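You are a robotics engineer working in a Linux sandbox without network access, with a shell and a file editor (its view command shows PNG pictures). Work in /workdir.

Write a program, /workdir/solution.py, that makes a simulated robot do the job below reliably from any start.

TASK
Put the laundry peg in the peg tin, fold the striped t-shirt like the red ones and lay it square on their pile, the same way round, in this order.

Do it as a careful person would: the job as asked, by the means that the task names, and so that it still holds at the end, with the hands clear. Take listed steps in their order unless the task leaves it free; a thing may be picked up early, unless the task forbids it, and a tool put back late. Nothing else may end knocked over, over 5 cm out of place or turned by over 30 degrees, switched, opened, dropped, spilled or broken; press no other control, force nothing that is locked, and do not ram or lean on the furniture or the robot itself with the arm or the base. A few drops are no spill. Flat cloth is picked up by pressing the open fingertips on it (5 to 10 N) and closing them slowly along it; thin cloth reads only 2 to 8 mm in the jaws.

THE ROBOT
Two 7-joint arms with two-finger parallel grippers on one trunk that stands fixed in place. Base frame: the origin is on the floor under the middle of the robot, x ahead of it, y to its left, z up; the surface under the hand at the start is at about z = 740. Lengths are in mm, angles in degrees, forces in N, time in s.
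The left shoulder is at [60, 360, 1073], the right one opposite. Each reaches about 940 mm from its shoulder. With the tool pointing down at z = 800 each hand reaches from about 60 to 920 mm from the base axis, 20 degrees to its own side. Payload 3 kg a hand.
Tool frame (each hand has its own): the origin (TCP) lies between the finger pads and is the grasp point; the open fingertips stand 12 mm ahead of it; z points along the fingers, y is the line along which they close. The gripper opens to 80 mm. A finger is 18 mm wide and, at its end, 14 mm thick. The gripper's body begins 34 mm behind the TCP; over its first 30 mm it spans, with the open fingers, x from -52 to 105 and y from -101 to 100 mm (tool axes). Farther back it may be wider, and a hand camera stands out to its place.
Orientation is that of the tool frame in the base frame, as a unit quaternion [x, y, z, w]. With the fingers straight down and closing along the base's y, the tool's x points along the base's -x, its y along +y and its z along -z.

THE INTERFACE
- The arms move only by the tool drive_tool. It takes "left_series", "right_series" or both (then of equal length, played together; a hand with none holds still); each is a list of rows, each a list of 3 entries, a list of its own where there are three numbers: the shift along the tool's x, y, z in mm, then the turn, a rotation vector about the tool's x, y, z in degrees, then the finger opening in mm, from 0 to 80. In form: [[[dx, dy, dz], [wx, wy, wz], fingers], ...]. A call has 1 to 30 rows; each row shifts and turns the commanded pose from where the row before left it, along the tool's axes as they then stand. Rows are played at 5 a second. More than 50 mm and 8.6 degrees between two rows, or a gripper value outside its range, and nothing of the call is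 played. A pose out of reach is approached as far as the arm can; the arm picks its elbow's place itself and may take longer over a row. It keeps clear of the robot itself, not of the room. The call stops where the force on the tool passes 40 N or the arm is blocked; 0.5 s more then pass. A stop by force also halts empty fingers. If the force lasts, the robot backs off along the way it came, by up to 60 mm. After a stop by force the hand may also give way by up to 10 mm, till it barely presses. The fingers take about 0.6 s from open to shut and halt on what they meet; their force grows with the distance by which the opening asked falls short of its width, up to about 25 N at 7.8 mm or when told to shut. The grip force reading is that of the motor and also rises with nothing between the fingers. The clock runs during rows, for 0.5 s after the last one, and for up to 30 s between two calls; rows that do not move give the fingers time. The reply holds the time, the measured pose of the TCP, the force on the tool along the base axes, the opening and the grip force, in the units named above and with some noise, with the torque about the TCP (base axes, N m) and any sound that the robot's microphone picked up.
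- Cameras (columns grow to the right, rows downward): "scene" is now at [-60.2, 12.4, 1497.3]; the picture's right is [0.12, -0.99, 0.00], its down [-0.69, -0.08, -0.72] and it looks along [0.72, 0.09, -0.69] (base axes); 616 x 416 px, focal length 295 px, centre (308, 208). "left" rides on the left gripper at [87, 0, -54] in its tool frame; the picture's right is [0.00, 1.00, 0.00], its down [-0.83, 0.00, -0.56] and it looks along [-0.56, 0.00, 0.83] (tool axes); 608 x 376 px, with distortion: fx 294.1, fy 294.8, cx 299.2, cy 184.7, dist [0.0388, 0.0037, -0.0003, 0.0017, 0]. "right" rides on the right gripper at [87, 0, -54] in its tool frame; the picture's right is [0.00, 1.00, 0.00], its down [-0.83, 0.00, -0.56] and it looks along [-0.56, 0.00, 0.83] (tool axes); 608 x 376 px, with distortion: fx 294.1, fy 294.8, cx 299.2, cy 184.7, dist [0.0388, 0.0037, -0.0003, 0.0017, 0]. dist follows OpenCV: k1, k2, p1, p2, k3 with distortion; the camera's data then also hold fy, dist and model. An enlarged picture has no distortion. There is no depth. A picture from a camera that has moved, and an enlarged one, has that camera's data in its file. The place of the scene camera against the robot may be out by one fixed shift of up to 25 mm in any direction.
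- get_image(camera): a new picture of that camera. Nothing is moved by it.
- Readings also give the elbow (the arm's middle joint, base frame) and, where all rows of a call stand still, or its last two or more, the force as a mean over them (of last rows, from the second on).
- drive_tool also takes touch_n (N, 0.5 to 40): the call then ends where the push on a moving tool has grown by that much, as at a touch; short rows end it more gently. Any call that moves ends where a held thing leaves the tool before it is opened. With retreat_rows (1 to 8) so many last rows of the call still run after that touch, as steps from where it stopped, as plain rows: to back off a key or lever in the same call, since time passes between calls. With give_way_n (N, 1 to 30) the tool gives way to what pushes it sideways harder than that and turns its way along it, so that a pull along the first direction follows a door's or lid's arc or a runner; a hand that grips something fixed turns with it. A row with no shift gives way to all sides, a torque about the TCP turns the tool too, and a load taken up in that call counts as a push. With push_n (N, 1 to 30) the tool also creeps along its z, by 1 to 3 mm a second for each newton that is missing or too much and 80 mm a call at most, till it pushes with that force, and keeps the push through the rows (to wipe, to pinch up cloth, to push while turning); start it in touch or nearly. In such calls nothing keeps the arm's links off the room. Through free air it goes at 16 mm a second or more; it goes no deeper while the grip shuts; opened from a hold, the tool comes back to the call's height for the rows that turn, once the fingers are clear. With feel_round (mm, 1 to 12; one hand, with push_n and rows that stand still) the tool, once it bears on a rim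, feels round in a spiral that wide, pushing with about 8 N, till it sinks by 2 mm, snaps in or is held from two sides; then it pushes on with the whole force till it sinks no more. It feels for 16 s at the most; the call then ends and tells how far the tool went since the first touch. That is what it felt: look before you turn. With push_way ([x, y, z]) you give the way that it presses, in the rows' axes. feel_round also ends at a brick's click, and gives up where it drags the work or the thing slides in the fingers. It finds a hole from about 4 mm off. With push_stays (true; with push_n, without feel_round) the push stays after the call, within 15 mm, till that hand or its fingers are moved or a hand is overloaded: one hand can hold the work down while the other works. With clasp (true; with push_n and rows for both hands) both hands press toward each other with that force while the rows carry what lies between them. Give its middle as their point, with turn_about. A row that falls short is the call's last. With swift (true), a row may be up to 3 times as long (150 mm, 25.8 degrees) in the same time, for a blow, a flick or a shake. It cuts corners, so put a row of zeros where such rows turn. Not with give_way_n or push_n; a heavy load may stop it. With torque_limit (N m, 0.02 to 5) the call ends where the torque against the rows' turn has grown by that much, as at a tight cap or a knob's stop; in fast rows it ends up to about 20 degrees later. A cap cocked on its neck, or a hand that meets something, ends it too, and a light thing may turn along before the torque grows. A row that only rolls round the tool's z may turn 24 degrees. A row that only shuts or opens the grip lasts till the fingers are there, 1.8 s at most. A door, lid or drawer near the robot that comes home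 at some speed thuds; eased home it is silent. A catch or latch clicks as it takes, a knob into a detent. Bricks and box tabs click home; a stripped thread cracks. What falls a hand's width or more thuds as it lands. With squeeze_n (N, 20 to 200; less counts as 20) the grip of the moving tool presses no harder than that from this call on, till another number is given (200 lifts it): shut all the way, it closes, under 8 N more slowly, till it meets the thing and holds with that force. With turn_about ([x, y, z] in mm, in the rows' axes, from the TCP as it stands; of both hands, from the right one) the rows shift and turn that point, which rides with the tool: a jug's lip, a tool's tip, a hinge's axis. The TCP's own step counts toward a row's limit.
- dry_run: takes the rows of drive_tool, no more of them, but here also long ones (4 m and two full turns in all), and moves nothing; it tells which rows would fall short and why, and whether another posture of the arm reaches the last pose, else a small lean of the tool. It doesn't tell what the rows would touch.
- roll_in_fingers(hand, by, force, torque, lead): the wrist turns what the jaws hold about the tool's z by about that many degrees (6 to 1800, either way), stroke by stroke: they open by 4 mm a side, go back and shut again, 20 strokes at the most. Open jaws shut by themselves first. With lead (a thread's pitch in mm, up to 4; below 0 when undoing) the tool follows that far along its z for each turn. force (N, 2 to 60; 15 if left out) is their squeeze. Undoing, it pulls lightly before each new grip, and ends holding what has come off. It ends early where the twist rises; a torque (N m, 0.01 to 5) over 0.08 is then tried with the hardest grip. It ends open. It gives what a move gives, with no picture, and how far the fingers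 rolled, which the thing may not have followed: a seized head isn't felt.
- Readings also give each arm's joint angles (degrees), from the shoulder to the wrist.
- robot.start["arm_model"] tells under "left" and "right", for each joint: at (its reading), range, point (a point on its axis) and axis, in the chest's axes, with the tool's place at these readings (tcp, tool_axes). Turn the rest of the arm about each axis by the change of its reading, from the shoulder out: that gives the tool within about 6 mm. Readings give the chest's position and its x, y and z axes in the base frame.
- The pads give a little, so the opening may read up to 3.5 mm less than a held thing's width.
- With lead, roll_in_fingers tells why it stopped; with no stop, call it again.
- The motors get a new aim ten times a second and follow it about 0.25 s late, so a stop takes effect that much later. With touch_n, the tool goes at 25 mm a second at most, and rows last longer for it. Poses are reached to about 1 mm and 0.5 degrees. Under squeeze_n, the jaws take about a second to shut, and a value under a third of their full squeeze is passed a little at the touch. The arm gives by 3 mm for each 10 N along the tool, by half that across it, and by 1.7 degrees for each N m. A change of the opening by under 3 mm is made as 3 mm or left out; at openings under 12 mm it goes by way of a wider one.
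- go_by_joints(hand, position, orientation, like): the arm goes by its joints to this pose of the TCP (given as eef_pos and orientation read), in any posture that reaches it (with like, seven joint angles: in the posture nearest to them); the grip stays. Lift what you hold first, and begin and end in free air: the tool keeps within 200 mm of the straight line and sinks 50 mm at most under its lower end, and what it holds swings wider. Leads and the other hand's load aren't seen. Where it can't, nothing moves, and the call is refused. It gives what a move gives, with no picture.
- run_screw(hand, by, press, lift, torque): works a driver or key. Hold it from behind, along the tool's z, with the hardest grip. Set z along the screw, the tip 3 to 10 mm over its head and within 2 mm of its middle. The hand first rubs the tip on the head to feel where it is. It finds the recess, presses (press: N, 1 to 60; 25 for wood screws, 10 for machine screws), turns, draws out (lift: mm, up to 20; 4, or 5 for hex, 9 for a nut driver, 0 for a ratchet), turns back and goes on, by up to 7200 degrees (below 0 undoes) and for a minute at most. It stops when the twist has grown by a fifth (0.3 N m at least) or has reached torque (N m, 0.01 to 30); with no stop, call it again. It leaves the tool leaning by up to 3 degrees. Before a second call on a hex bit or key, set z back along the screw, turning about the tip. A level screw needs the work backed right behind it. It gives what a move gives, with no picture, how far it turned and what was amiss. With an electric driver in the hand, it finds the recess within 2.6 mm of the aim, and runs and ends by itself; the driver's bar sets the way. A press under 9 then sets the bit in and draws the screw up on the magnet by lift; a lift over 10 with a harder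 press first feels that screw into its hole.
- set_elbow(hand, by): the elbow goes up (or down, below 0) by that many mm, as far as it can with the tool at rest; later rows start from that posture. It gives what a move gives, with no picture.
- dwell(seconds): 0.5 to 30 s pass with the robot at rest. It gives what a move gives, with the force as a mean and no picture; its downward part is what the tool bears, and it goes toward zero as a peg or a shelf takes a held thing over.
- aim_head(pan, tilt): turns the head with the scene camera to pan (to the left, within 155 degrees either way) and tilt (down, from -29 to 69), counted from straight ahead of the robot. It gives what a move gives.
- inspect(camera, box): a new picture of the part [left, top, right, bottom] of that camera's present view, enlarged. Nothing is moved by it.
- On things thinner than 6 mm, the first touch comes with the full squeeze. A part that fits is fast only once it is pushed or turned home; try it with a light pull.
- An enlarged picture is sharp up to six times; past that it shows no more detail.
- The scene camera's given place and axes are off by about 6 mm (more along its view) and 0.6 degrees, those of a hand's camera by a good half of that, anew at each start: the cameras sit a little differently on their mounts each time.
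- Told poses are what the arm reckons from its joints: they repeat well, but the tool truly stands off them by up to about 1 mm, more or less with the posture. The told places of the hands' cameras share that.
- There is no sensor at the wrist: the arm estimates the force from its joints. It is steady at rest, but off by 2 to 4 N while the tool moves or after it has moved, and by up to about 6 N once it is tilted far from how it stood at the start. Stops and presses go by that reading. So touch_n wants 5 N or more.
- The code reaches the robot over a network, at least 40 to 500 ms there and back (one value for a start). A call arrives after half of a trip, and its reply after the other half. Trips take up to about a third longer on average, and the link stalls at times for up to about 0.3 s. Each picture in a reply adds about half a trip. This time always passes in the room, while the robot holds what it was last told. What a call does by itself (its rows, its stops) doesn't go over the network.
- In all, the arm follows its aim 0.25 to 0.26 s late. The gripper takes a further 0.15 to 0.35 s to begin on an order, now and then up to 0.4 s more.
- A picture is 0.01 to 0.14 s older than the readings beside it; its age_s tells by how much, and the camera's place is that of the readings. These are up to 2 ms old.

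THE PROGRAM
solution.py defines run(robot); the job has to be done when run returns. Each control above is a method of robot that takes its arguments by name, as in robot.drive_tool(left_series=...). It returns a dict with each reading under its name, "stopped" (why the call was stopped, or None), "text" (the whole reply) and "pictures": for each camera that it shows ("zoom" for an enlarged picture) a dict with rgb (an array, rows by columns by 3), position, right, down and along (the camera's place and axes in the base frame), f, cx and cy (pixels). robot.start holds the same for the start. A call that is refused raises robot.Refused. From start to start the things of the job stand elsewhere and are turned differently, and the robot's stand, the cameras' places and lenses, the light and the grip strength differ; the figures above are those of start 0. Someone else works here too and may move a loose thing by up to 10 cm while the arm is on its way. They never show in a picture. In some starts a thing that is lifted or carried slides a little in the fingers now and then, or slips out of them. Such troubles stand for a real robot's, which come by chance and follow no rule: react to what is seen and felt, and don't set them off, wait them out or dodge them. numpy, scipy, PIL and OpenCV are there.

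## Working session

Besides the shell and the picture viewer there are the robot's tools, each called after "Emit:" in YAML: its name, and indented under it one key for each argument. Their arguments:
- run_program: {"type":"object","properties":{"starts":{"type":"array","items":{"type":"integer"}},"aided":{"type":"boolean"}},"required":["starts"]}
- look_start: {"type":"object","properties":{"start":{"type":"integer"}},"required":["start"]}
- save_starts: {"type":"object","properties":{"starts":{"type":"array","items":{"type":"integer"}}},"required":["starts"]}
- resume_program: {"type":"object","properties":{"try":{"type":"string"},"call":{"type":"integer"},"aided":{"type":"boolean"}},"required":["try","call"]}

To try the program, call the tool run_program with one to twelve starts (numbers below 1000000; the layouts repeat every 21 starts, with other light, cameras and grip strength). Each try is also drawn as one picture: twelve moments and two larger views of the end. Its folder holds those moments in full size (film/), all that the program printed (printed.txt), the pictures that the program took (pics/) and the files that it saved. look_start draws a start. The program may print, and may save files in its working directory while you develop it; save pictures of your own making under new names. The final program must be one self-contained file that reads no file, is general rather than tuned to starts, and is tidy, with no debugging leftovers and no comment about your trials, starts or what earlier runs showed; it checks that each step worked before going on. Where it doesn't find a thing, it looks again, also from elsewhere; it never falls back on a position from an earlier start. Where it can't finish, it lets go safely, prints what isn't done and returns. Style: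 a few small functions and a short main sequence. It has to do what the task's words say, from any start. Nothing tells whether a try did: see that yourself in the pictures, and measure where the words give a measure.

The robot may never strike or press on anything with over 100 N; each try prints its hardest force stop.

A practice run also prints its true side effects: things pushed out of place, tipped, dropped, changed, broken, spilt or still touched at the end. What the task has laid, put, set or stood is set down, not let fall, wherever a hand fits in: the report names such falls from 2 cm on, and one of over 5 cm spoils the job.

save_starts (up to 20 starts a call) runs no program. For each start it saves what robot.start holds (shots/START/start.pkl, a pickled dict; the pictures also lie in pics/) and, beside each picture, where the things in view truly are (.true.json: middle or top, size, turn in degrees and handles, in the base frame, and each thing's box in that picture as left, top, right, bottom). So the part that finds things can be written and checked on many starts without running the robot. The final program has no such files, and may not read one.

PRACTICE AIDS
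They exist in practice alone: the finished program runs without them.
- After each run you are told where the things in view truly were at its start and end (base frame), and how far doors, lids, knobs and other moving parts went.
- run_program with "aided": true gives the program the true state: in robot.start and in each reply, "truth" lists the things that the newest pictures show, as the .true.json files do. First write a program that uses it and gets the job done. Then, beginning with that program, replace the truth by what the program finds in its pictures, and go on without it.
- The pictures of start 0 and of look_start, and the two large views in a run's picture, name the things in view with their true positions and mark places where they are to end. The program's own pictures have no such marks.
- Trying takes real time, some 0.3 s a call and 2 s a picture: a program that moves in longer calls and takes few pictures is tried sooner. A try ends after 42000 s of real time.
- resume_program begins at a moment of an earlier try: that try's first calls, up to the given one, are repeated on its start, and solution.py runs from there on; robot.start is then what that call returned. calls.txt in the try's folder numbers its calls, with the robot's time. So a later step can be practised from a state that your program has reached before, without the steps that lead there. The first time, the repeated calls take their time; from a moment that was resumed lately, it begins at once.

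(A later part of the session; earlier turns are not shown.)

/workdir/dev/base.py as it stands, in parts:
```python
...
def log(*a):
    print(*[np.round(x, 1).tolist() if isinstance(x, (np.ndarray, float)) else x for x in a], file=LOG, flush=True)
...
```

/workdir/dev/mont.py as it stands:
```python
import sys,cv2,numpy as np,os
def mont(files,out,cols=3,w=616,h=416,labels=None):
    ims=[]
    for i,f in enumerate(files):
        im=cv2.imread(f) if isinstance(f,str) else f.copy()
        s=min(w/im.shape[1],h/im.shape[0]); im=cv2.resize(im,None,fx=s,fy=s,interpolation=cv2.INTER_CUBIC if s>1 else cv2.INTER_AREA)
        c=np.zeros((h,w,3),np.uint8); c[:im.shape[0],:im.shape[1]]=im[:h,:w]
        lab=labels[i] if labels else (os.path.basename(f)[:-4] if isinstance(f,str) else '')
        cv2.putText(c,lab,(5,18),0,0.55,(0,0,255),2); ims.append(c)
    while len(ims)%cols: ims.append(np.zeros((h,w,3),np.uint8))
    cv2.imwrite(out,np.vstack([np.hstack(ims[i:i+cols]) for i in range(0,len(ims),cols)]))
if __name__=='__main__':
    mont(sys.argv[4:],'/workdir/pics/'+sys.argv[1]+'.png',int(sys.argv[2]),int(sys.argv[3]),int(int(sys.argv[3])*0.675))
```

View /workdir/pics/a.png

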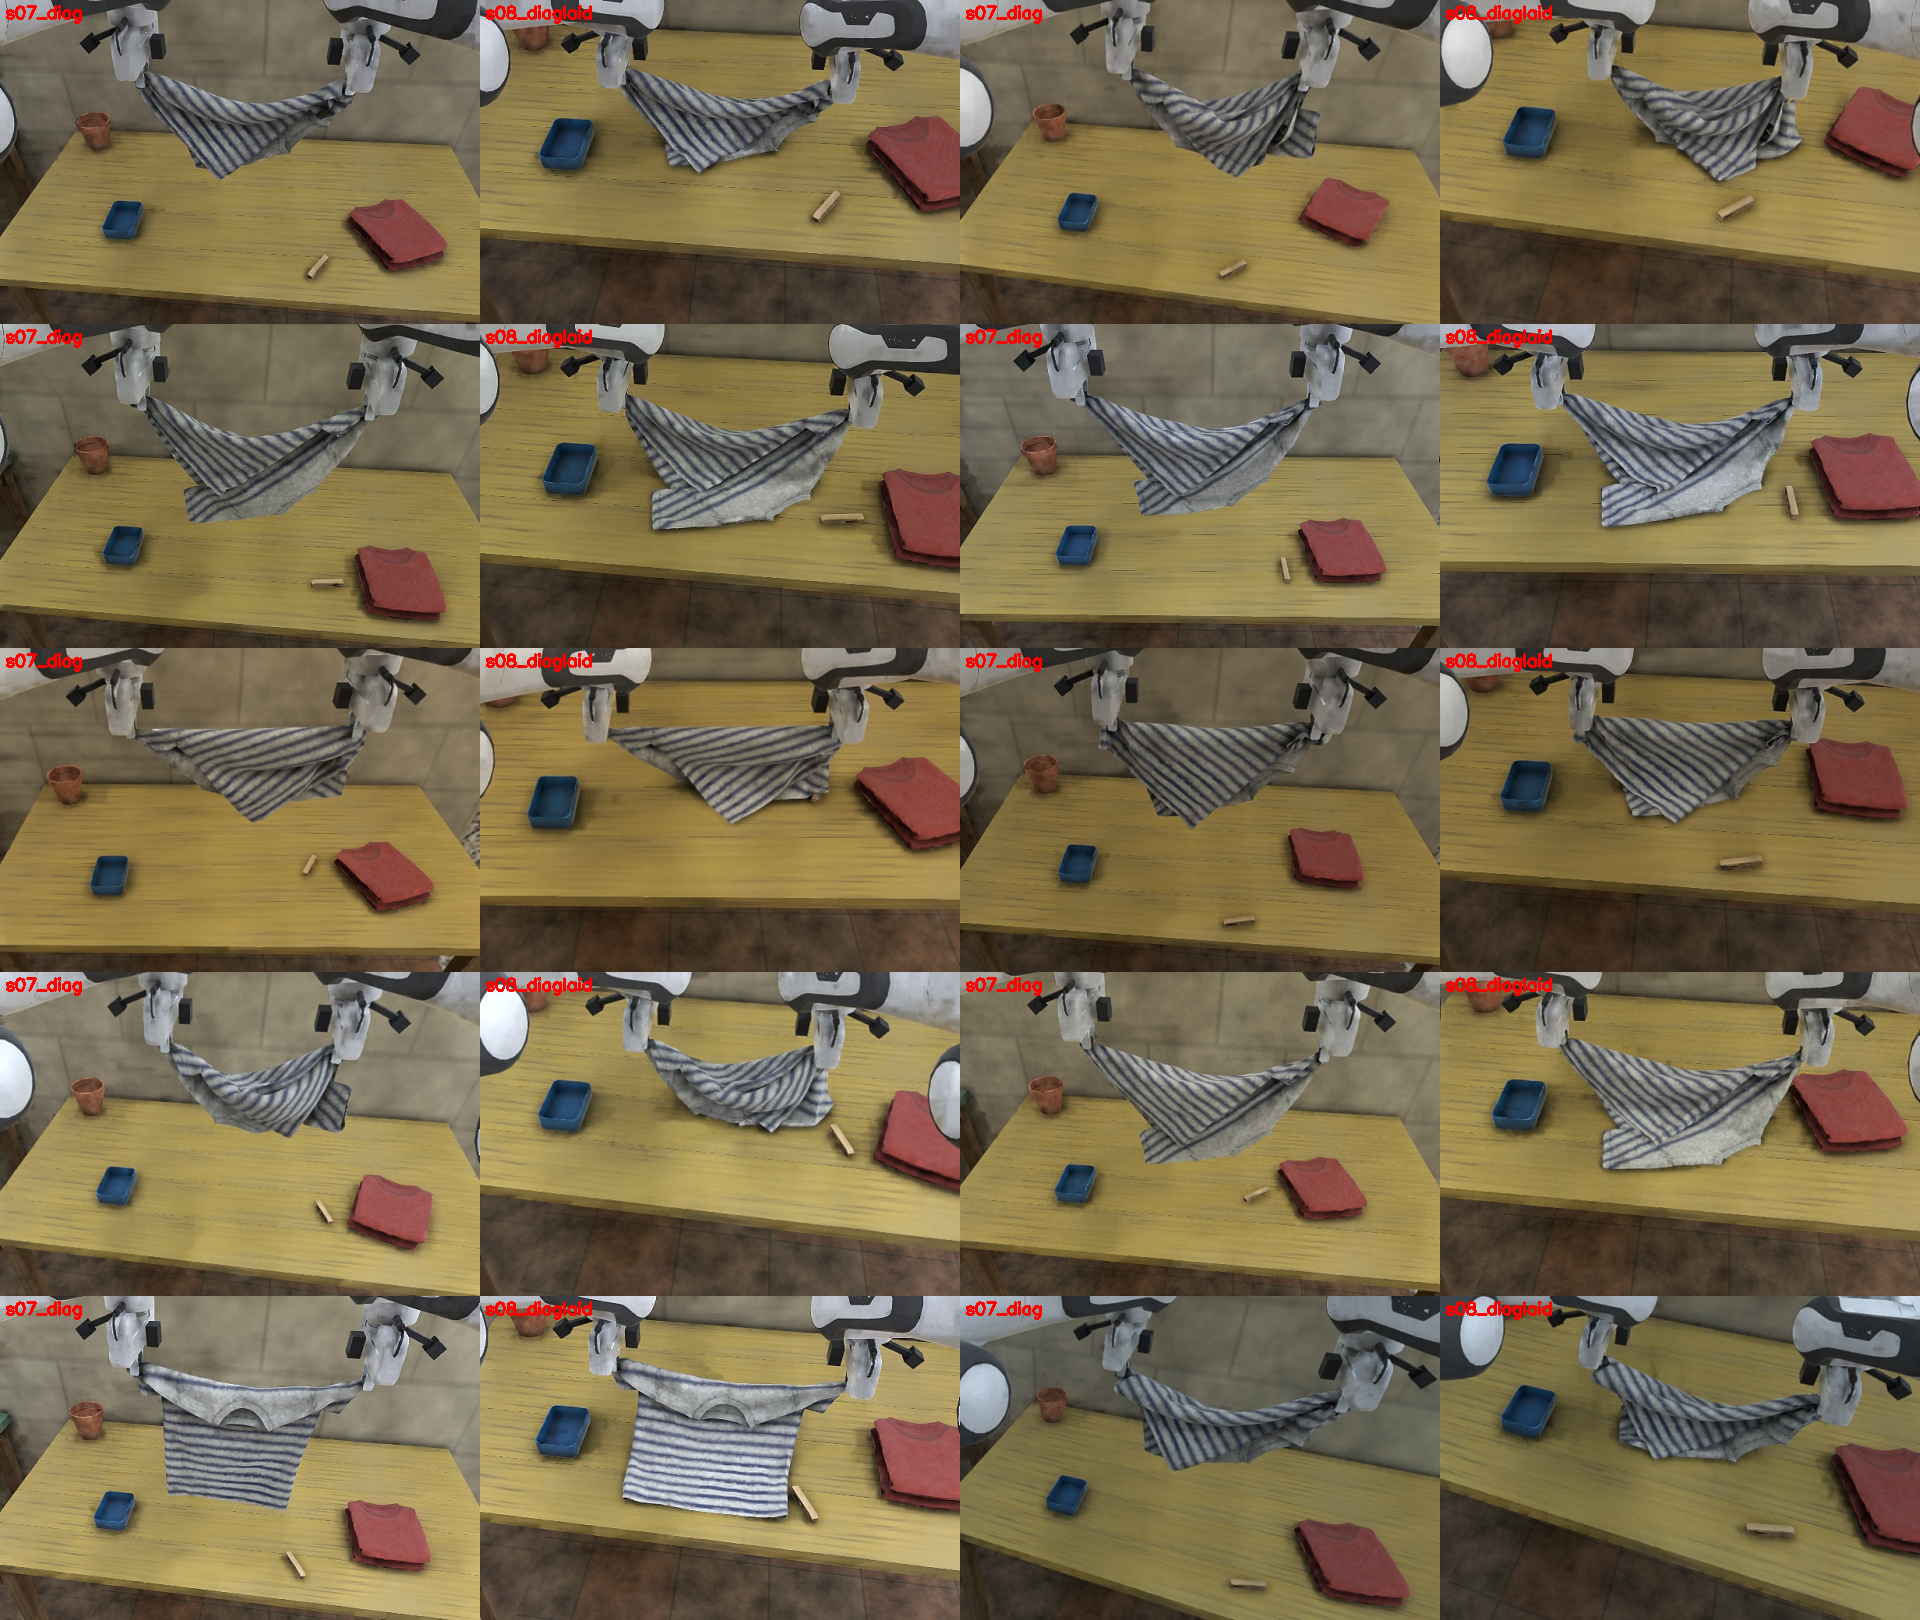

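```bash
cd /workdir; grep -E "^(above|pushed|shut|taut|length|span|tip)" runs/006_start13/log.txt runs/006_start4/log.txt runs/006_start0/log.txt | cut -c1-230; python3 dev/mont.py a 4 480 $(for s in 0 3 7 13; do ls runs/006_start$s/s*_tail0.png runs/006_start$s/s*_tail1.png runs/006_start$s/s*_third.png runs/006_start$s/s*_flat_top.png; done)
```

```text
runs/006_start13/log.txt:above t 6.4 real 132 ('l', [774.4, 83.6, 789.9], [-0.6, -0.3, 1.0], 60.0, 0.1) ('r', [519.9, -359.0, 1020.1], [0.1, 0.4, -1.1], 80.1, 0.0)
runs/006_start13/log.txt:pushed t 8.0 real 262 ('l', [774.6, 84.5, 781.6], [-0.3, -0.5, 2.4], 60.0, 0.1) ('r', [519.9, -359.0, 1020.1], [0.2, 0.7, -1.2], 80.1, 0.0)
runs/006_start13/log.txt:shut t 11.3 real 483 ('l', [774.3, 83.2, 782.1], [0.4, 0.1, 1.8], 7.0, 30.9) ('r', [519.9, -358.9, 1020.1], [0.2, 0.7, -1.2], 80.1, 0.2)
runs/006_start13/log.txt:length 250.5
runs/006_start13/log.txt:tip [639.3, 88.7] [645.0, 78.0, 747.0]
runs/006_start13/log.txt:above t 24.4 real 1237 ('l', [670.3, 279.7, 860.7], [-1.2, -1.1, -0.2], 6.6, 30.0) ('r', [640.3, 88.9, 771.6], [2.5, 0.4, 0.1], 50.0, 0.1)
runs/006_start13/log.txt:pushed t 26.0 real 1315 ('l', [670.4, 279.8, 860.6], [-0.8, -0.6, -0.4], 6.6, 30.4) ('r', [639.5, 89.3, 756.3], [0.4, 0.8, 0.8], 50.0, 0.0)
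runs/006_start13/log.txt:shut t 27.6 real 1391 ('l', [670.4, 279.8, 860.5], [-1.0, -0.4, -0.5], 6.6, 29.6) ('r', [639.6, 89.4, 756.0], [0.5, 1.5, 0.7], 3.6, 12.3)
runs/006_start13/log.txt:length 506.9
runs/006_start13/log.txt:tip [629.9, 122.2] [630.0, 145.0, 742.0]
runs/006_start13/log.txt:above t 44.2 real 1963 ('l', [630.4, 121.7, 769.8], [-0.9, -0.3, 0.1], 50.0, 0.1) ('r', [671.8, -238.5, 987.7], [1.9, -0.1, -1.2], 3.2, 10.8)
runs/006_start13/log.txt:pushed t 45.8 real 2007 ('l', [630.5, 121.9, 759.5], [-1.0, -0.5, 2.5], 50.0, 0.1) ('r', [671.8, -238.5, 987.7], [1.9, -0.1, -1.2], 3.2, 10.8)
runs/006_start13/log.txt:shut t 47.4 real 2053 ('l', [630.5, 121.8, 759.6], [-0.6, -0.9, 2.7], 2.4, 36.2) ('r', [671.8, -238.5, 987.7], [1.9, 0.0, -1.2], 3.2, 11.0)
runs/006_start13/log.txt:span 415.0
runs/006_start13/log.txt:above t 66.8 real 2755 ('l', [609.9, 127.5, 770.9], [-3.3, -0.2, 0.8], 50.0, 0.1) ('r', [799.9, -218.8, 799.9], [0.8, 0.3, -0.3], 3.2, 11.2)
runs/006_start13/log.txt:pushed t 68.3 real 2811 ('l', [610.3, 127.7, 762.4], [-0.2, -0.4, 2.2], 50.0, 0.2) ('r', [800.0, -218.8, 799.7], [0.6, 0.2, -0.5], 3.2, 11.0)
runs/006_start13/log.txt:shut t 69.9 real 2873 ('l', [610.3, 127.6, 762.6], [0.0, -0.5, 2.2], 1.9, 35.9) ('r', [800.1, -218.8, 799.7], [0.7, 0.2, -0.5], 3.2, 11.2)
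runs/006_start13/log.txt:taut t 78.6 real 3165 ('l', [669.6, 268.0, 1229.7], [-2.1, -1.6, 0.3], 1.9, 36.1) ('r', [670.5, -227.4, 1229.7], [1.4, 2.0, -0.8], 3.2, 11.1)
runs/006_start13/log.txt:taut ([[659.0, 167.0, 885.0], [687.0, -135.0, 899.0], [670.0, -224.0, 1222.0], [670.0, 273.0, 1213.0]], [639.0, 17.0, 1145.0], 0.16)
runs/006_start4/log.txt:above t 5.5 real 72 ('l', [704.1, 45.1, 791.0], [-2.0, -1.0, 1.2], 60.1, 0.1) ('r', [520.2, -359.6, 1020.5], [-0.2, 0.5, 0.9], 79.9, 0.1)
runs/006_start4/log.txt:pushed t 7.1 real 208 ('l', [704.0, 45.0, 777.1], [-1.8, -1.1, 2.7], 60.1, 0.0) ('r', [520.5, -359.6, 1020.5], [0.6, 0.7, 1.0], 79.9, 0.1)
runs/006_start4/log.txt:shut t 10.2 real 504 ('l', [704.1, 44.3, 769.3], [-2.9, -0.3, 6.8], 10.6, 28.6) ('r', [520.3, -359.7, 1020.6], [0.5, 0.7, 1.4], 79.9, 0.1)
runs/006_start4/log.txt:length 166.9
runs/006_start4/log.txt:tip [635.2, 159.4] [636.0, 141.0, 743.0]
runs/006_start4/log.txt:above t 24.2 real 1347 ('l', [668.3, 280.2, 860.8], [-1.2, -1.2, -1.0], 9.9, 26.9) ('r', [635.6, 158.9, 770.4], [-1.1, -2.6, -1.0], 50.2, 0.1)
runs/006_start4/log.txt:pushed t 25.8 real 1425 ('l', [668.4, 280.3, 860.6], [-1.1, -1.1, -1.2], 9.9, 26.7) ('r', [635.1, 158.8, 755.5], [1.1, -1.9, 2.4], 50.2, 0.1)
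runs/006_start4/log.txt:shut t 28.3 real 1566 ('l', [668.2, 280.3, 860.7], [-1.1, -1.2, -1.2], 9.9, 27.6) ('r', [635.2, 159.6, 754.2], [-1.8, -2.8, 8.9], 4.0, 27.2)
runs/006_start4/log.txt:length 472.0
runs/006_start4/log.txt:tip [623.0, 105.2] [629.0, 128.0, 742.0]
runs/006_start4/log.txt:above t 45.4 real 2258 ('l', [623.2, 105.5, 769.0], [-2.4, -0.2, -0.7], 50.2, 0.0) ('r', [666.9, -239.2, 952.2], [1.6, -1.1, -0.5], 3.6, 27.1)
runs/006_start4/log.txt:pushed t 46.9 real 2321 ('l', [623.2, 104.8, 755.4], [-1.6, 0.0, 1.7], 50.2, 0.1) ('r', [666.9, -239.1, 952.2], [1.6, -1.1, -0.5], 3.6, 26.8)
runs/006_start4/log.txt:shut t 50.1 real 2451 ('l', [623.6, 105.0, 754.9], [-0.7, 0.6, 6.2], 4.6, 30.9) ('r', [666.8, -239.0, 952.3], [1.7, -1.5, -0.1], 3.6, 27.0)
runs/006_start4/log.txt:span 419.9
runs/006_start4/log.txt:above t 70.8 real 3279 ('l', [619.3, 135.1, 769.4], [-0.4, -1.1, 1.4], 50.2, 0.1) ('r', [800.4, -199.7, 799.4], [-0.6, -0.5, 0.6], 3.6, 27.0)
runs/006_start4/log.txt:pushed t 72.4 real 3332 ('l', [619.5, 135.4, 761.7], [-2.4, -0.7, 2.0], 50.2, 0.0) ('r', [800.5, -199.8, 799.2], [-0.5, -0.6, 0.4], 3.6, 26.9)
runs/006_start4/log.txt:shut t 75.0 real 3420 ('l', [619.8, 134.7, 757.2], [-2.6, -1.2, 6.1], 2.3, 30.6) ('r', [800.4, -199.8, 799.3], [-0.5, -0.6, 0.4], 3.6, 27.4)
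runs/006_start4/log.txt:taut t 81.4 real 3621 ('l', [670.6, 236.7, 1229.7], [-0.6, -0.3, 0.3], 2.3, 31.2) ('r', [669.6, -198.3, 1229.9], [-1.6, -1.0, 0.0], 3.6, 27.4)
runs/006_start4/log.txt:taut ([[669.0, 167.0, 881.0], [674.0, -136.0, 911.0], [671.0, -213.0, 1223.0], [670.0, 242.0, 1215.0]], [641.0, 16.0, 1107.0], 0.17)
runs/006_start0/log.txt:above t 5.5 real 97 ('l', [788.5, 81.5, 789.3], [0.2, 0.2, 1.0], 59.9, 0.1) ('r', [520.2, -309.9, 1020.0], [0.0, 0.5, 2.1], 79.9, 0.1)
runs/006_start0/log.txt:pushed t 7.2 real 264 ('l', [788.4, 81.6, 782.4], [0.2, -0.9, 2.1], 59.9, 0.0) ('r', [520.1, -309.8, 1020.0], [0.0, 0.5, 2.3], 79.9, 0.0)
runs/006_start0/log.txt:shut t 11.0 real 559 ('l', [788.6, 81.7, 768.2], [-0.1, 3.4, 6.1], 7.9, 19.3) ('r', [520.0, -309.8, 1020.1], [-0.1, 0.6, 2.1], 79.9, 0.1)
runs/006_start0/log.txt:length 331.2
runs/006_start0/log.txt:tip [654.1, 143.4] [679.0, 149.0, 741.0]
runs/006_start0/log.txt:above t 24.4 real 1246 ('l', [670.0, 330.5, 860.8], [0.5, -0.3, 1.3], 7.2, 17.2) ('r', [653.3, 144.4, 769.4], [0.6, 2.8, 1.1], 50.0, 0.1)
runs/006_start0/log.txt:pushed t 26.2 real 1330 ('l', [670.0, 330.4, 860.8], [0.3, -0.4, 1.3], 7.2, 17.4) ('r', [653.8, 144.1, 762.2], [0.5, 3.1, 2.3], 50.0, 0.1)
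runs/006_start0/log.txt:shut t 29.3 real 1481 ('l', [669.9, 330.4, 860.9], [0.4, -0.4, 1.3], 7.2, 17.3) ('r', [654.3, 144.4, 756.6], [1.3, 2.4, 6.9], 7.0, 16.0)
runs/006_start0/log.txt:length 443.8
runs/006_start0/log.txt:tip [586.0, 167.4] [591.0, 161.0, 741.0]
runs/006_start0/log.txt:above t 48.6 real 2265 ('l', [585.6, 167.0, 769.3], [0.3, -0.7, 0.9], 49.9, 0.1) ('r', [671.6, -187.7, 922.2], [0.3, -0.6, 0.6], 6.7, 14.3)
runs/006_start0/log.txt:pushed t 50.4 real 2332 ('l', [585.7, 168.0, 758.6], [-0.6, 1.1, 2.2], 49.9, 0.0) ('r', [671.8, -187.6, 922.1], [0.3, -0.4, 0.5], 6.7, 14.3)
runs/006_start0/log.txt:shut t 56.5 real 2619 ('l', [586.4, 167.1, 755.6], [0.6, 0.5, 6.7], 7.6, 12.9) ('r', [671.8, -187.6, 922.2], [0.2, -0.4, 0.3], 6.7, 15.3)
runs/006_start0/log.txt:span 317.5
runs/006_start0/log.txt:above t 78.4 real 3551 ('l', [723.9, 155.9, 768.7], [0.4, 0.5, 1.9], 50.0, 0.1) ('r', [800.5, -136.1, 800.9], [0.4, 0.1, 0.2], 6.7, 14.5)
runs/006_start0/log.txt:pushed t 80.2 real 3612 ('l', [724.4, 155.7, 760.7], [1.3, 1.6, 2.2], 50.0, 0.0) ('r', [800.5, -136.2, 800.9], [0.4, 0.2, -0.1], 6.7, 14.6)
runs/006_start0/log.txt:shut t 82.9 real 3694 ('l', [725.0, 155.6, 756.6], [-1.4, 2.1, 6.6], 0.7, 24.9) ('r', [800.4, -136.2, 800.9], [0.4, 0.2, 0.0], 6.7, 14.4)
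runs/006_start0/log.txt:taut t 92.9 real 3958 ('l', [670.6, 272.4, 1229.6], [0.6, -3.5, 1.1], 0.7, 25.1) ('r', [670.4, -131.3, 1230.5], [-0.4, 4.0, 0.0], 6.7, 14.5)
runs/006_start0/log.txt:taut ([[666.0, 237.0, 1200.0], [631.0, 213.0, 940.0], [699.0, -67.0, 848.0], [667.0, -124.0, 1206.0]], [673.0, -151.0, 1093.0], 0.16)
```

View /workdir/pics/a.png

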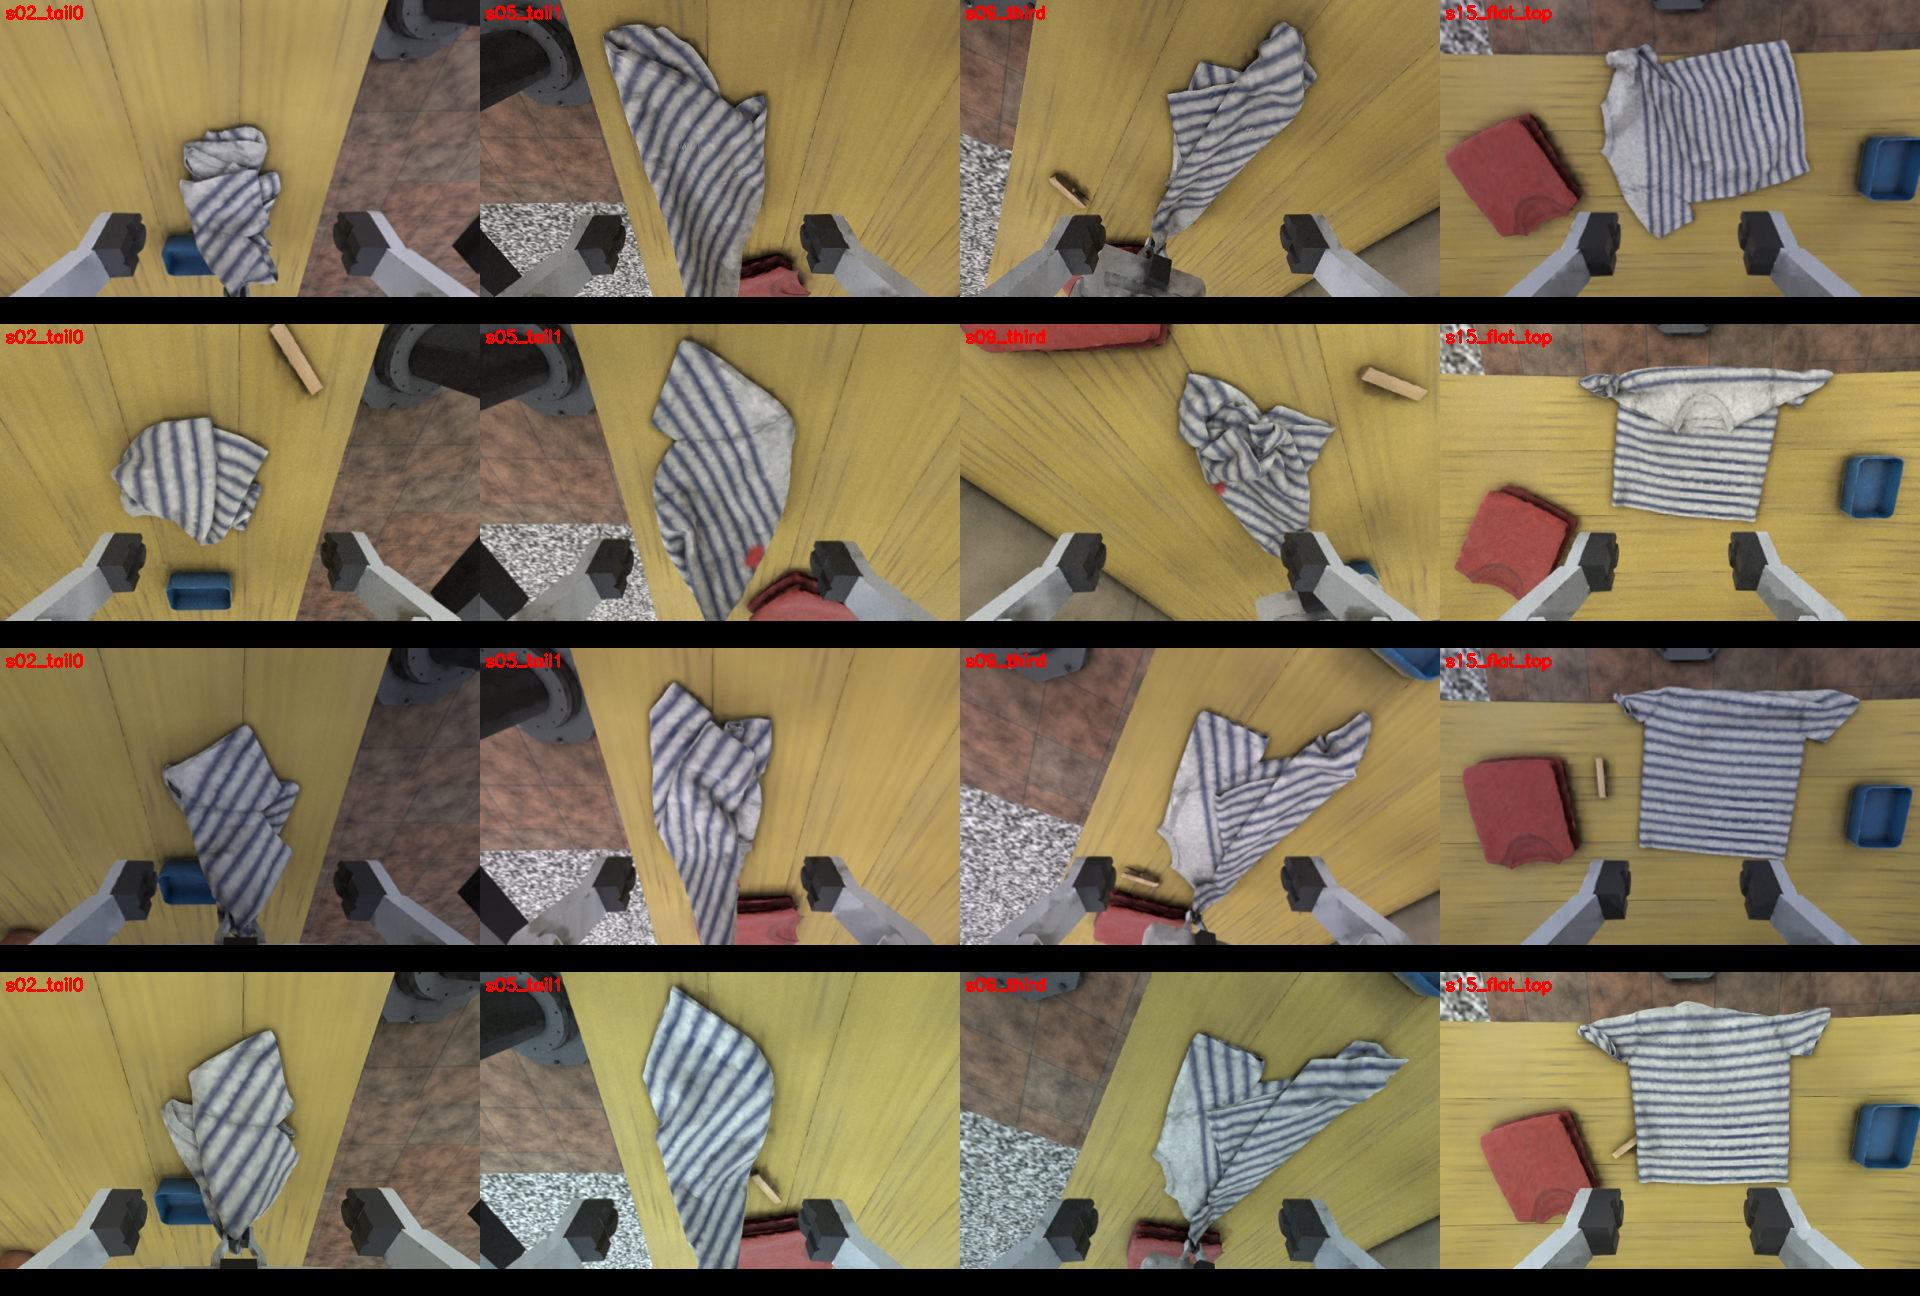

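```bash
mkdir -p /workdir/src && cd /workdir && cat > src/a_head.py <<'EOF'
"""Put the peg in the tin, then fold the striped t-shirt and lay it on the pile of red ones.

Lengths are in mm and angles in degrees, in the robot's base frame. Places on the shirt are
given as (u, v): u across from its centre line, v from the hem toward the collar.
"""
from collections import namedtuple

import cv2
import numpy as np
from scipy.spatial.transform import Rotation

TABLE = 740.0                      # height of the table top
TIPS = 12.0                        # the fingertips stand this far ahead of the TCP
SIDE = {'left': 1, 'right': -1}
OTHER = {'left': 'right', 'right': 'left'}
CAMERA = np.array([87.0, 0.0, -54.0])
HALF_OUTLINE = [(0, 0), (160, 0), (158, 258), (203, 250), (247, 328), (147, 397), (55, 440), (0, 428)]
OUTLINE = np.array(HALF_OUTLINE + [(-u, v) for u, v in HALF_OUTLINE[-2:0:-1]], float)
YOKE = 325.0                       # the shirt is plain from here to the collar


class Trouble(Exception):
    """A step did not work."""


def unit(v):
    return np.asarray(v, float) / (np.linalg.norm(v) + 1e-9)


def heading(v):
    return np.degrees(np.arctan2(v[1], v[0]))


def way(angle):
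    return np.array([np.cos(np.radians(angle)), np.sin(np.radians(angle))])


def wrap(angle, period=360):
    return (angle + period / 2) % period - period / 2


EOF
cat > src/b_see.py <<'EOF'
# ---------------------------------------------------------------- seeing

def project(picture, points):
    d = np.asarray(points, float) - picture['position']
    depth = np.maximum(d @ picture['along'], 1.0)
    x, y = d @ picture['right'] / depth, d @ picture['down'] / depth
    if 'dist' in picture:
        k1, k2, p1, p2, _ = picture['dist']
        r2 = x * x + y * y
        gain = 1 + k1 * r2 + k2 * r2 * r2
        x, y = (x * gain + 2 * p1 * x * y + p2 * (r2 + 2 * x * x),
                y * gain + p1 * (r2 + 2 * y * y) + 2 * p2 * x * y)
    return picture['cx'] + picture['f'] * x, picture['cy'] + picture.get('fy', picture['f']) * y


def disc(size):
    return cv2.getStructuringElement(cv2.MORPH_ELLIPSE, (size, size))


def morph(mask, how, size):
    return cv2.morphologyEx(mask.astype(np.uint8), how, disc(size)) > 0


def blur(image, sigma):
    return cv2.GaussianBlur(image.astype(np.float32), (0, 0), sigma)


class View:
    """A picture redrawn as seen from straight above, its colours told against the table's."""

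    def __init__(self, picture, low, high, z, res=2.0):
        self.low, self.res, self.eye = np.array(low, float), res, np.array(picture['position'])
        self.x, self.y = np.meshgrid(np.arange(low[0], high[0], res), np.arange(low[1], high[1], res), indexing='ij')
        col, row = project(picture, np.stack([self.x, self.y, np.full_like(self.x, z)], -1))
        rows, cols = picture['rgb'].shape[:2]
        self.seen = (col > 1) & (col < cols - 2) & (row > 1) & (row < rows - 2)
        if 'dist' in picture:
            self.seen &= (row < 258) | (np.abs(col - 300) < 70)       # the open fingers hide the rest
        self.rgb = cv2.remap(picture['rgb'], col.astype(np.float32), row.astype(np.float32), cv2.INTER_LINEAR)
        level = np.log(blur(self.rgb, 1.2 / res) + 4)
        red, blue = level[..., 0] - level[..., 1], level[..., 2] - level[..., 1]
        wood = self.seen & (blue < -0.3) & (red < 0.33)
        if wood.sum() < 200:
            raise Trouble('the table is not in view')
        red, blue = red - np.median(red[wood]), blue - np.median(blue[wood])
        self.light = level[..., 1]
        self.table = self.seen & (blue < 0.17) & (np.abs(red) < 0.14)
        self.cloth = self.seen & (blue > 0.29) & (red < 0.06) & (red > -0.42)
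        self.red = self.seen & (blue > 0.2) & (red > 0.3)
        self.blue = self.seen & (blue > 0.5) & (red < -0.42)
        self.beige = self.seen & (blue > 0.14) & (blue < 0.42) & (red > -0.07) & (red < 0.13)

    def points(self, mask):
        return np.stack([self.x[mask], self.y[mask]], -1)

    def pixels(self, points):
        return (np.asarray(points) - self.low) / self.res

    def at(self, image, points):
        index = np.clip(np.rint(self.pixels(points)).astype(int), 0, np.array(image.shape[:2]) - 1)
        return image[index[..., 0], index[..., 1]]

    def size(self, mm):
        return int(mm / self.res) // 2 * 2 + 1

    def blobs(self, mask, least):
        """The mask's connected parts of at least this area, the largest first, with their holes filled."""
        contours, _ = cv2.findContours(mask.astype(np.uint8), cv2.RETR_EXTERNAL, cv2.CHAIN_APPROX_SIMPLE)
        contours = sorted(contours, key=cv2.contourArea, reverse=True)
        return [cv2.drawContours(np.zeros(mask.shape, np.uint8), [c], -1, 1, -1) > 0
                for c in contours if cv2.contourArea(c) * self.res ** 2 >= least]

    def shirt(self, allowed=True):
        mask = self.cloth & allowed & ~morph(self.blue, cv2.MORPH_DILATE, self.size(8))
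        mask = morph(morph(mask, cv2.MORPH_CLOSE, self.size(6)), cv2.MORPH_OPEN, self.size(10))
        stripes = np.abs(self.stripes(mask)) > 0.5
        found = [b for b in self.blobs(mask, 1500) if (b & stripes).sum() > 0.15 * b.sum()]
        if not found:
            raise Trouble('the striped t-shirt is not in view')
        return found[0]

    def stripes(self, mask):
        """Per pixel a complex number: 0 on plain cloth, else of size 1 at twice the heading across the stripes."""
        inner = morph(mask, cv2.MORPH_ERODE, self.size(10))
        along_x, along_y = np.gradient(blur(self.light, 2 / self.res), self.res)
        twice = inner * (along_x + 1j * along_y) ** 2
        sigma = 9 / self.res
        mean = (blur(twice.real, sigma) + 1j * blur(twice.imag, sigma)) / (blur(inner, sigma) + 0.05)
        return mask * mean / np.maximum(np.abs(mean), 0.0008)


Box = namedtuple('Box', 'centre length width angle')


def box_round(points):
    """The smallest rectangle round the points; angle is the heading of its long side."""
    centre, (a, b), angle = cv2.minAreaRect(points.astype(np.float32))
    return Box(np.array(centre), max(a, b), min(a, b), wrap(angle if a >= b else angle + 90, 180))


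def find_peg(view):
    others = morph(view.cloth, cv2.MORPH_OPEN, view.size(14)) | view.red | view.blue
    mask = view.beige & ~morph(others, cv2.MORPH_DILATE, view.size(8))
    mask = morph(morph(mask, cv2.MORPH_CLOSE, view.size(7)), cv2.MORPH_OPEN, view.size(7))
    for blob in view.blobs(mask, 400):
        box = box_round(view.points(blob))
        rim = morph(blob, cv2.MORPH_DILATE, view.size(24)) & ~morph(blob, cv2.MORPH_DILATE, view.size(10))
        if 55 < box.length < 115 and box.width < 42 and view.table[rim].mean() > 0.55:
            return box
    return None


def find_box(view, mask, length, width):
    """The patch of this colour that has about this size."""
    for blob in view.blobs(morph(mask, cv2.MORPH_CLOSE, view.size(8)), 0.5 * length * width):
        box = box_round(view.points(blob))
        if box.length < length + 90 and box.width < width + 90:
            return box
    return None


def find_edge(view):
    """How far ahead the table begins."""
    first = [view.x[column.argmax(), 0] for column in morph(view.table, cv2.MORPH_OPEN, view.size(14)).T if column.any()]
    return float(np.percentile(first, 25))


class Lie:
    """How the flat shirt lies: where its hem's middle is and which way its collar points."""

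    def __init__(self, origin, angle):
        self.origin, self.angle = np.array(origin, float), angle
        self.axes = np.array([way(angle - 90), way(angle)])
        self.far = 1.0 if self.axes[0, 0] > 0 else -1.0       # the sign of u on the side away from the robot

    def place(self, own):
        return self.origin + np.asarray(own, float) @ self.axes

    def own(self, points):
        return (np.asarray(points) - self.origin) @ self.axes.T


def along_outline(corners, step=6.0):
    """Points along a chain of corners, and the unit normals there."""
    points, normals = [], []
    for a, b in zip(corners, corners[1:]):
        a, b = np.array(a, float), np.array(b, float)
        for share in np.arange(step / 2, np.linalg.norm(b - a), step):
            points.append(a + share * unit(b - a))
            normals.append(unit([b[1] - a[1], a[0] - b[0]]))
    return np.array(points), np.array(normals)


def rim_of(view, mask):
    """The mask's outline, where it is really seen against something else."""
    hidden = morph(~view.seen, cv2.MORPH_DILATE, 5)
    return mask & ~morph(mask, cv2.MORPH_ERODE, 3) & ~hidden


def distance_to(view, mask):
    return cv2.distanceTransform((~mask).astype(np.uint8), cv2.DIST_L2, 3) * view.res


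def fit_shirt(view, mask):
    """Lay the shirt's pattern over what is seen: by outline, run of the stripes and plain yoke."""
    stripes = view.stripes(mask)
    strength = np.abs(stripes)
    near_rim = np.exp(-(distance_to(view, rim_of(view, mask)) / 9) ** 2)
    cell, size = 8.0, 160
    shrink = lambda a: np.fft.rfft2(cv2.resize(a.astype(np.float32), None, fx=view.res / cell, fy=view.res / cell,
                                               interpolation=cv2.INTER_AREA), (size, size))
    seen = [shrink(a) for a in (mask, stripes.real, stripes.imag, mask * (1 - 2 * strength), near_rim)]
    edge_points = along_outline(np.vstack([OUTLINE, OUTLINE[:1]]), cell)[0]
    grid = np.stack(np.meshgrid(*[np.arange(size) - size // 2] * 2, indexing='ij'), -1) * cell
    best = (-np.inf, None)
    for angle in range(0, 360, 5):
        lie = Lie(-220 * way(angle), angle)
        whole, edge = np.zeros((2, size, size), np.float32)
        cv2.fillPoly(whole, [np.rint(lie.place(OUTLINE)[:, ::-1] / cell + size // 2).astype(np.int32)], 1)
        edge[tuple(np.rint(lie.place(edge_points) / cell + size // 2).astype(int).T)] = 1
        plain = whole * (lie.own(grid)[..., 1] > YOKE)
        whole, plain, edge = (np.fft.rfft2(np.fft.ifftshift(a)).conj() for a in (whole, plain, edge))
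        cos, sin = way(2 * angle)
        score = np.fft.irfft2(1.5 * seen[0] * whole + (cos * seen[1] + sin * seen[2]) * (whole - plain)
                              + seen[3] * plain + 5 * seen[4] * edge)
        if score.max() > best[0]:
            middle = view.low + (np.array(np.unravel_index(score.argmax(), score.shape)) + 0.5) * cell
            best = (score.max(), Lie(middle - 220 * way(angle), angle))
    return refine_fit(view.points(rim_of(view, mask)), best[1])


def refine_fit(rim, lie):
    model, normals = along_outline(np.vstack([OUTLINE, OUTLINE[:1]]))
    for spread in (14, 10, 7, 5, 5):
        gaps = lie.own(rim)[None] - model[:, None]
        gaps = gaps[np.arange(len(model)), (gaps ** 2).sum(-1).argmin(1)]
        weight = np.exp(-(gaps ** 2).sum(-1) / (4 * spread ** 2))
        lever = (model[:, 0] * normals[:, 1] - (model[:, 1] - 220) * normals[:, 0]) / 200
        rows = np.column_stack([normals, lever]) * weight[:, None]
        step = np.linalg.solve(rows.T @ rows + 0.5 * np.eye(3), rows.T @ (weight * (gaps * normals).sum(-1)))
        angle = lie.angle + np.degrees(step[2] / 200)
        lie = Lie(lie.place([step[0], 220 + step[1]]) - 220 * way(angle), angle)
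    return lie


def share_seen(view, mask, lie, corners, within=13):
    """How much of this stretch of the far half's outline is where it should be."""
    points = lie.place(along_outline(corners)[0] * [lie.far, 1])
    return np.mean(view.at(distance_to(view, rim_of(view, mask)), points) < within)


def shows_heart(view, mask):
    return any(blob.sum() * view.res ** 2 < 2500 for blob in view.blobs(view.red & mask, 100))


def farthest_tip(points, direction, inset=40):
    """A place to pinch just inside the corner that reaches farthest in this direction."""
    tip = points[np.argmax(points @ direction)]
    return points[np.linalg.norm(points - tip, axis=1) < inset].mean(0)


EOF
cat > dev/t_fit.py <<'EOF'
import sys,glob,pickle,time
sys.path.insert(0,'/workdir/dev')
exec(open('/workdir/src/a_head.py').read()); exec(open('/workdir/src/b_see.py').read())
from mont import mont
ims=[];labs=[]
for f in sorted(glob.glob('/workdir/runs/006_*/flat_top.pkl')):
    p,t,_=pickle.load(open(f,'rb')); yc=p['position'][1]
    t0=time.process_time()
    v=View(p,(440,yc-420),(1000,yc+420),744); e=find_edge(v)
    m=v.shirt(v.x>e-60); t1=time.process_time(); lie=fit_shirt(v,m); t2=time.process_time()
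    st=v.stripes(m)
    im=v.rgb[:,:,::-1].copy(); im[~v.seen]//=3; im[rim_of(v,m)]=(0,255,0)
    im[m&(np.abs(st)<0.5)]=im[m&(np.abs(st)<0.5)]//2+np.array([120,0,120],np.uint8)
    cv2.polylines(im,[np.rint(v.pixels(lie.place(OUTLINE))[:,::-1]).astype(np.int32)],True,(0,0,255),1)
    pg=find_peg(v)
    if pg: cv2.circle(im,tuple(np.rint(v.pixels(pg.centre))[::-1].astype(int).tolist()),6,(255,0,0),2)
    print(f.split('/')[3],'edge',e,'ang',round(lie.angle),[round(share_seen(v,m,lie,c),2) for c in ([(60,0),(160,0),(160,100)],[(160,100),(158,258)],[(203,250),(247,328),(147,397)])],shows_heart(v,m),round(t1-t0,2),round(t2-t1,2))
    ims.append(im[::-1,::-1]);labs.append(f.split('/')[3])
mont(ims,'/workdir/pics/a.png',4,480,320,labs)
EOF
python3 dev/t_fit.py
```

```text
006_start0 edge 518.0 ang 282 [np.float64(0.88), np.float64(1.0), np.float64(0.86)] False 0.04 0.21
006_start1 edge 516.0 ang 98 [np.float64(0.85), np.float64(0.08), np.float64(0.0)] False 0.04 0.21
006_start10 edge 524.0 ang 179 [np.float64(0.71), np.float64(0.92), np.float64(0.74)] True 0.03 0.24
006_start11 edge 520.0 ang 173 [np.float64(1.0), np.float64(1.0), np.float64(0.57)] False 0.03 0.22
006_start13 edge 518.0 ang 183 [np.float64(1.0), np.float64(1.0), np.float64(0.49)] False 0.03 0.23
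006_start14 edge 520.0 ang 181 [np.float64(1.0), np.float64(1.0), np.float64(0.54)] True 0.03 0.25
006_start16 edge 524.0 ang 318 [np.float64(0.06), np.float64(0.5), np.float64(0.0)] False 0.04 0.19
006_start2 edge 526.0 ang 87 [np.float64(0.56), np.float64(0.12), np.float64(0.0)] False 0.03 0.21
006_start3 edge 518.0 ang 173 [np.float64(1.0), np.float64(1.0), np.float64(0.6)] False 0.03 0.24
006_start4 edge 522.0 ang 178 [np.float64(0.41), np.float64(1.0), np.float64(1.0)] False 0.03 0.25
006_start7 edge 522.0 ang 176 [np.float64(0.47), np.float64(1.0), np.float64(0.74)] False 0.03 0.2
006_start9 edge 528.0 ang 14 [np.float64(0.0), np.float64(0.62), np.float64(0.0)] True 0.03 0.17
```

View /workdir/pics/a.png

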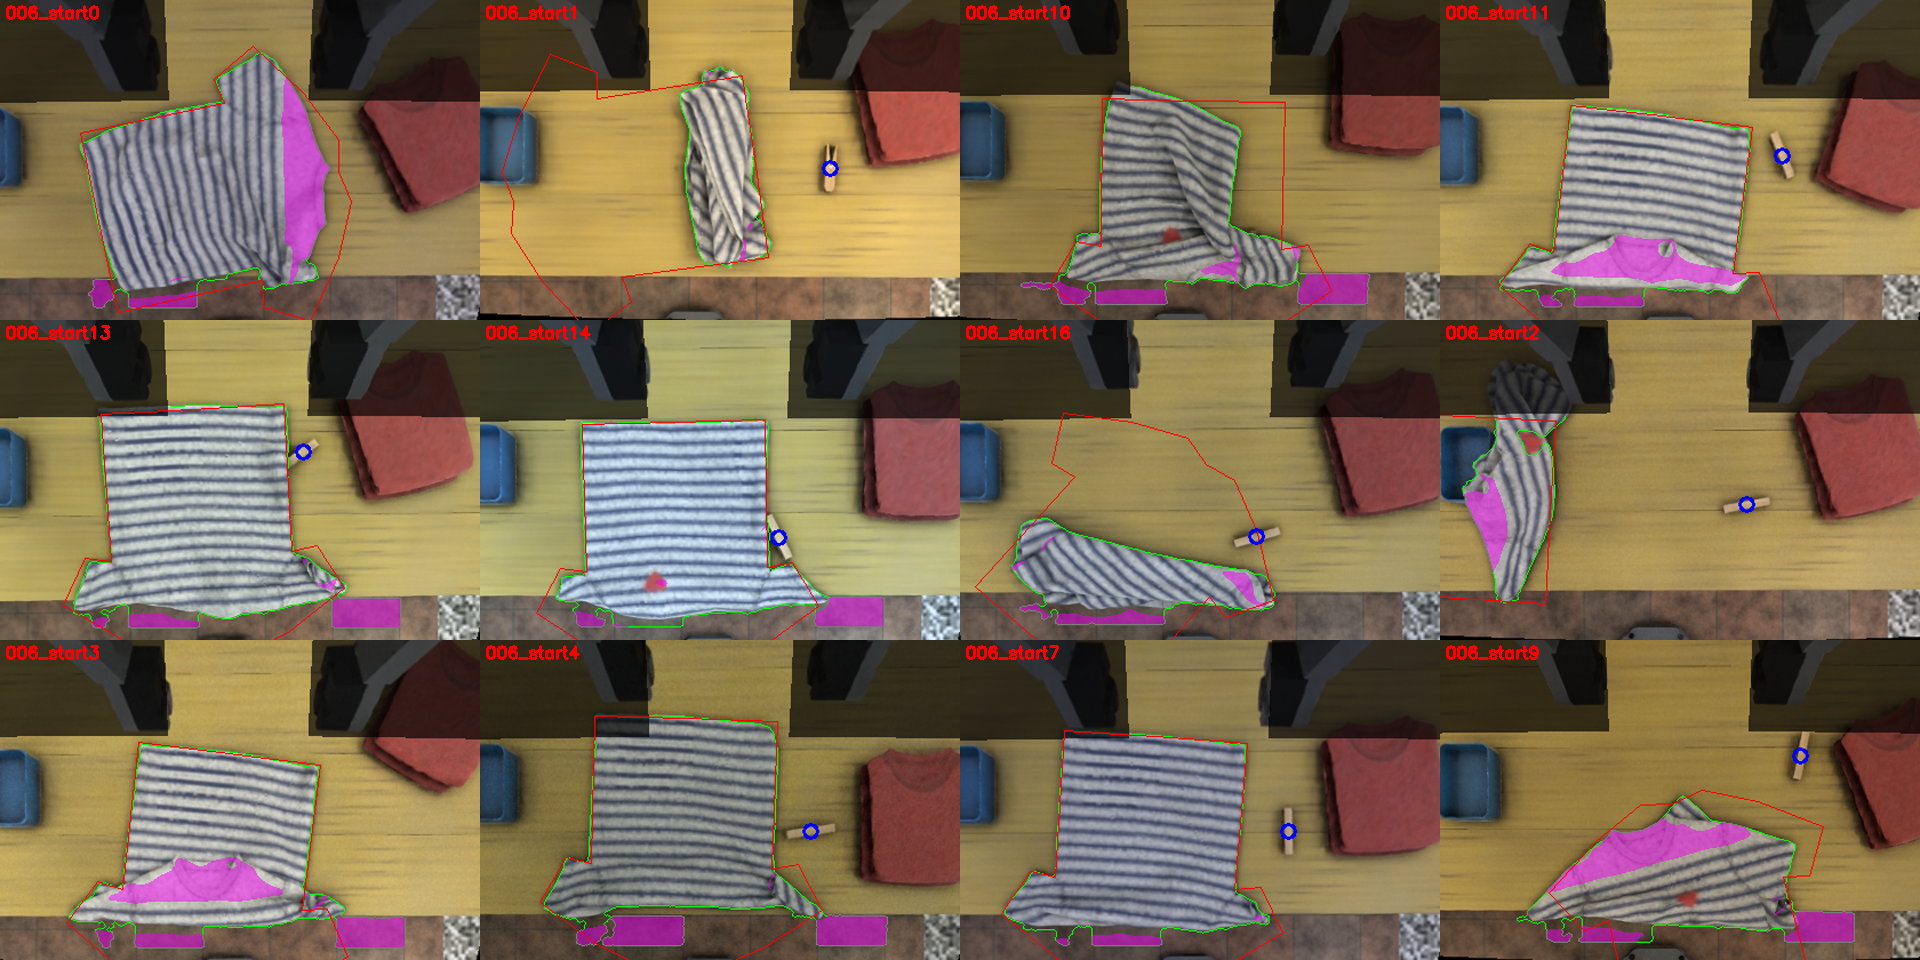

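```bash
cd /workdir && cat > dev/t_scene.py <<'EOF'
import sys,glob,pickle,time,json
sys.path.insert(0,'/workdir/dev')
exec(open('/workdir/src/a_head.py').read()); exec(open('/workdir/src/b_see.py').read())
from mont import mont
ims=[];labs=[]
def tr(truth,name): 
    t=[t for t in truth if t['name'].startswith(name)]
    return np.array(t[-1]['centre'][:2]) if t else None
def show(p,truth,lab):
    v=View(p,(440,-760),(1080,620),755,2.5)
    e=find_edge(v)
    out={'peg':find_peg(v),'tin':find_box(v,v.blue,125,85),'pile':find_box(v,v.red,229,189)}
    im=v.rgb[:,:,::-1].copy()
    try: m=v.shirt(v.x>e+30); im[rim_of(v,m)]=(0,255,0); hp=np.round(v.points(m).mean(0)-tr(truth,'striped'))
    except Trouble: hp=None
    print(lab,p['rgb'].shape,round(p['f']),'edge',e,'heap',hp,*[(k,b and np.round(b.centre-tr(truth,n)).tolist(),b and (round(b.length),round(b.width))) for (k,b),n in zip(out.items(),('laundry','peg tin','folded'))])
    for b in out.values():
        if b: cv2.circle(im,tuple(np.rint(v.pixels(b.centre))[::-1].astype(int).tolist()),6,(255,0,255),2)
    ims.append(im[::-1,::-1]);labs.append(lab)
for f in sorted(glob.glob('/workdir/runs/005_*/table.pkl')):
    p,t=pickle.load(open(f,'rb')); show(p,t,f.split('/')[3])
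for s in range(21):
    st=pickle.load(open(f'/workdir/shots/{s}/start.pkl','rb')); t=json.load(open(f'/workdir/shots/{s}/pics/000_scene.true.json'))['things']
    show(st['pictures']['scene'],t,str(s)); print('   ',st.get('head pan, tilt'),[ (n,tr(t,n).tolist()) for n in ('laundry','peg tin','striped','folded') if tr(t,n) is not None])
mont(ims,'/workdir/pics/a.png',4,480,225,labs)
EOF
python3 dev/t_scene.py
```

```text
Traceback (most recent call last):
  File "/workdir/dev/t_scene.py", line 21, in <module>
    p,t=pickle.load(open(f,'rb')); show(p,t,f.split('/')[3])
                                   ~~~~^^^^^^^^^^^^^^^^^^^^^
  File "/workdir/dev/t_scene.py", line 16, in show
    print(lab,p['rgb'].shape,round(p['f']),'edge',e,'heap',hp,*[(k,b and np.round(b.centre-tr(truth,n)).tolist(),b and (round(b.length),round(b.width))) for (k,b),n in zip(out.items(),('laundry','peg tin','folded'))])
                                                                                  ~~~~~~~~^~~~~~~~~~~~
TypeError: unsupported operand type(s) for -: 'float' and 'NoneType'
```

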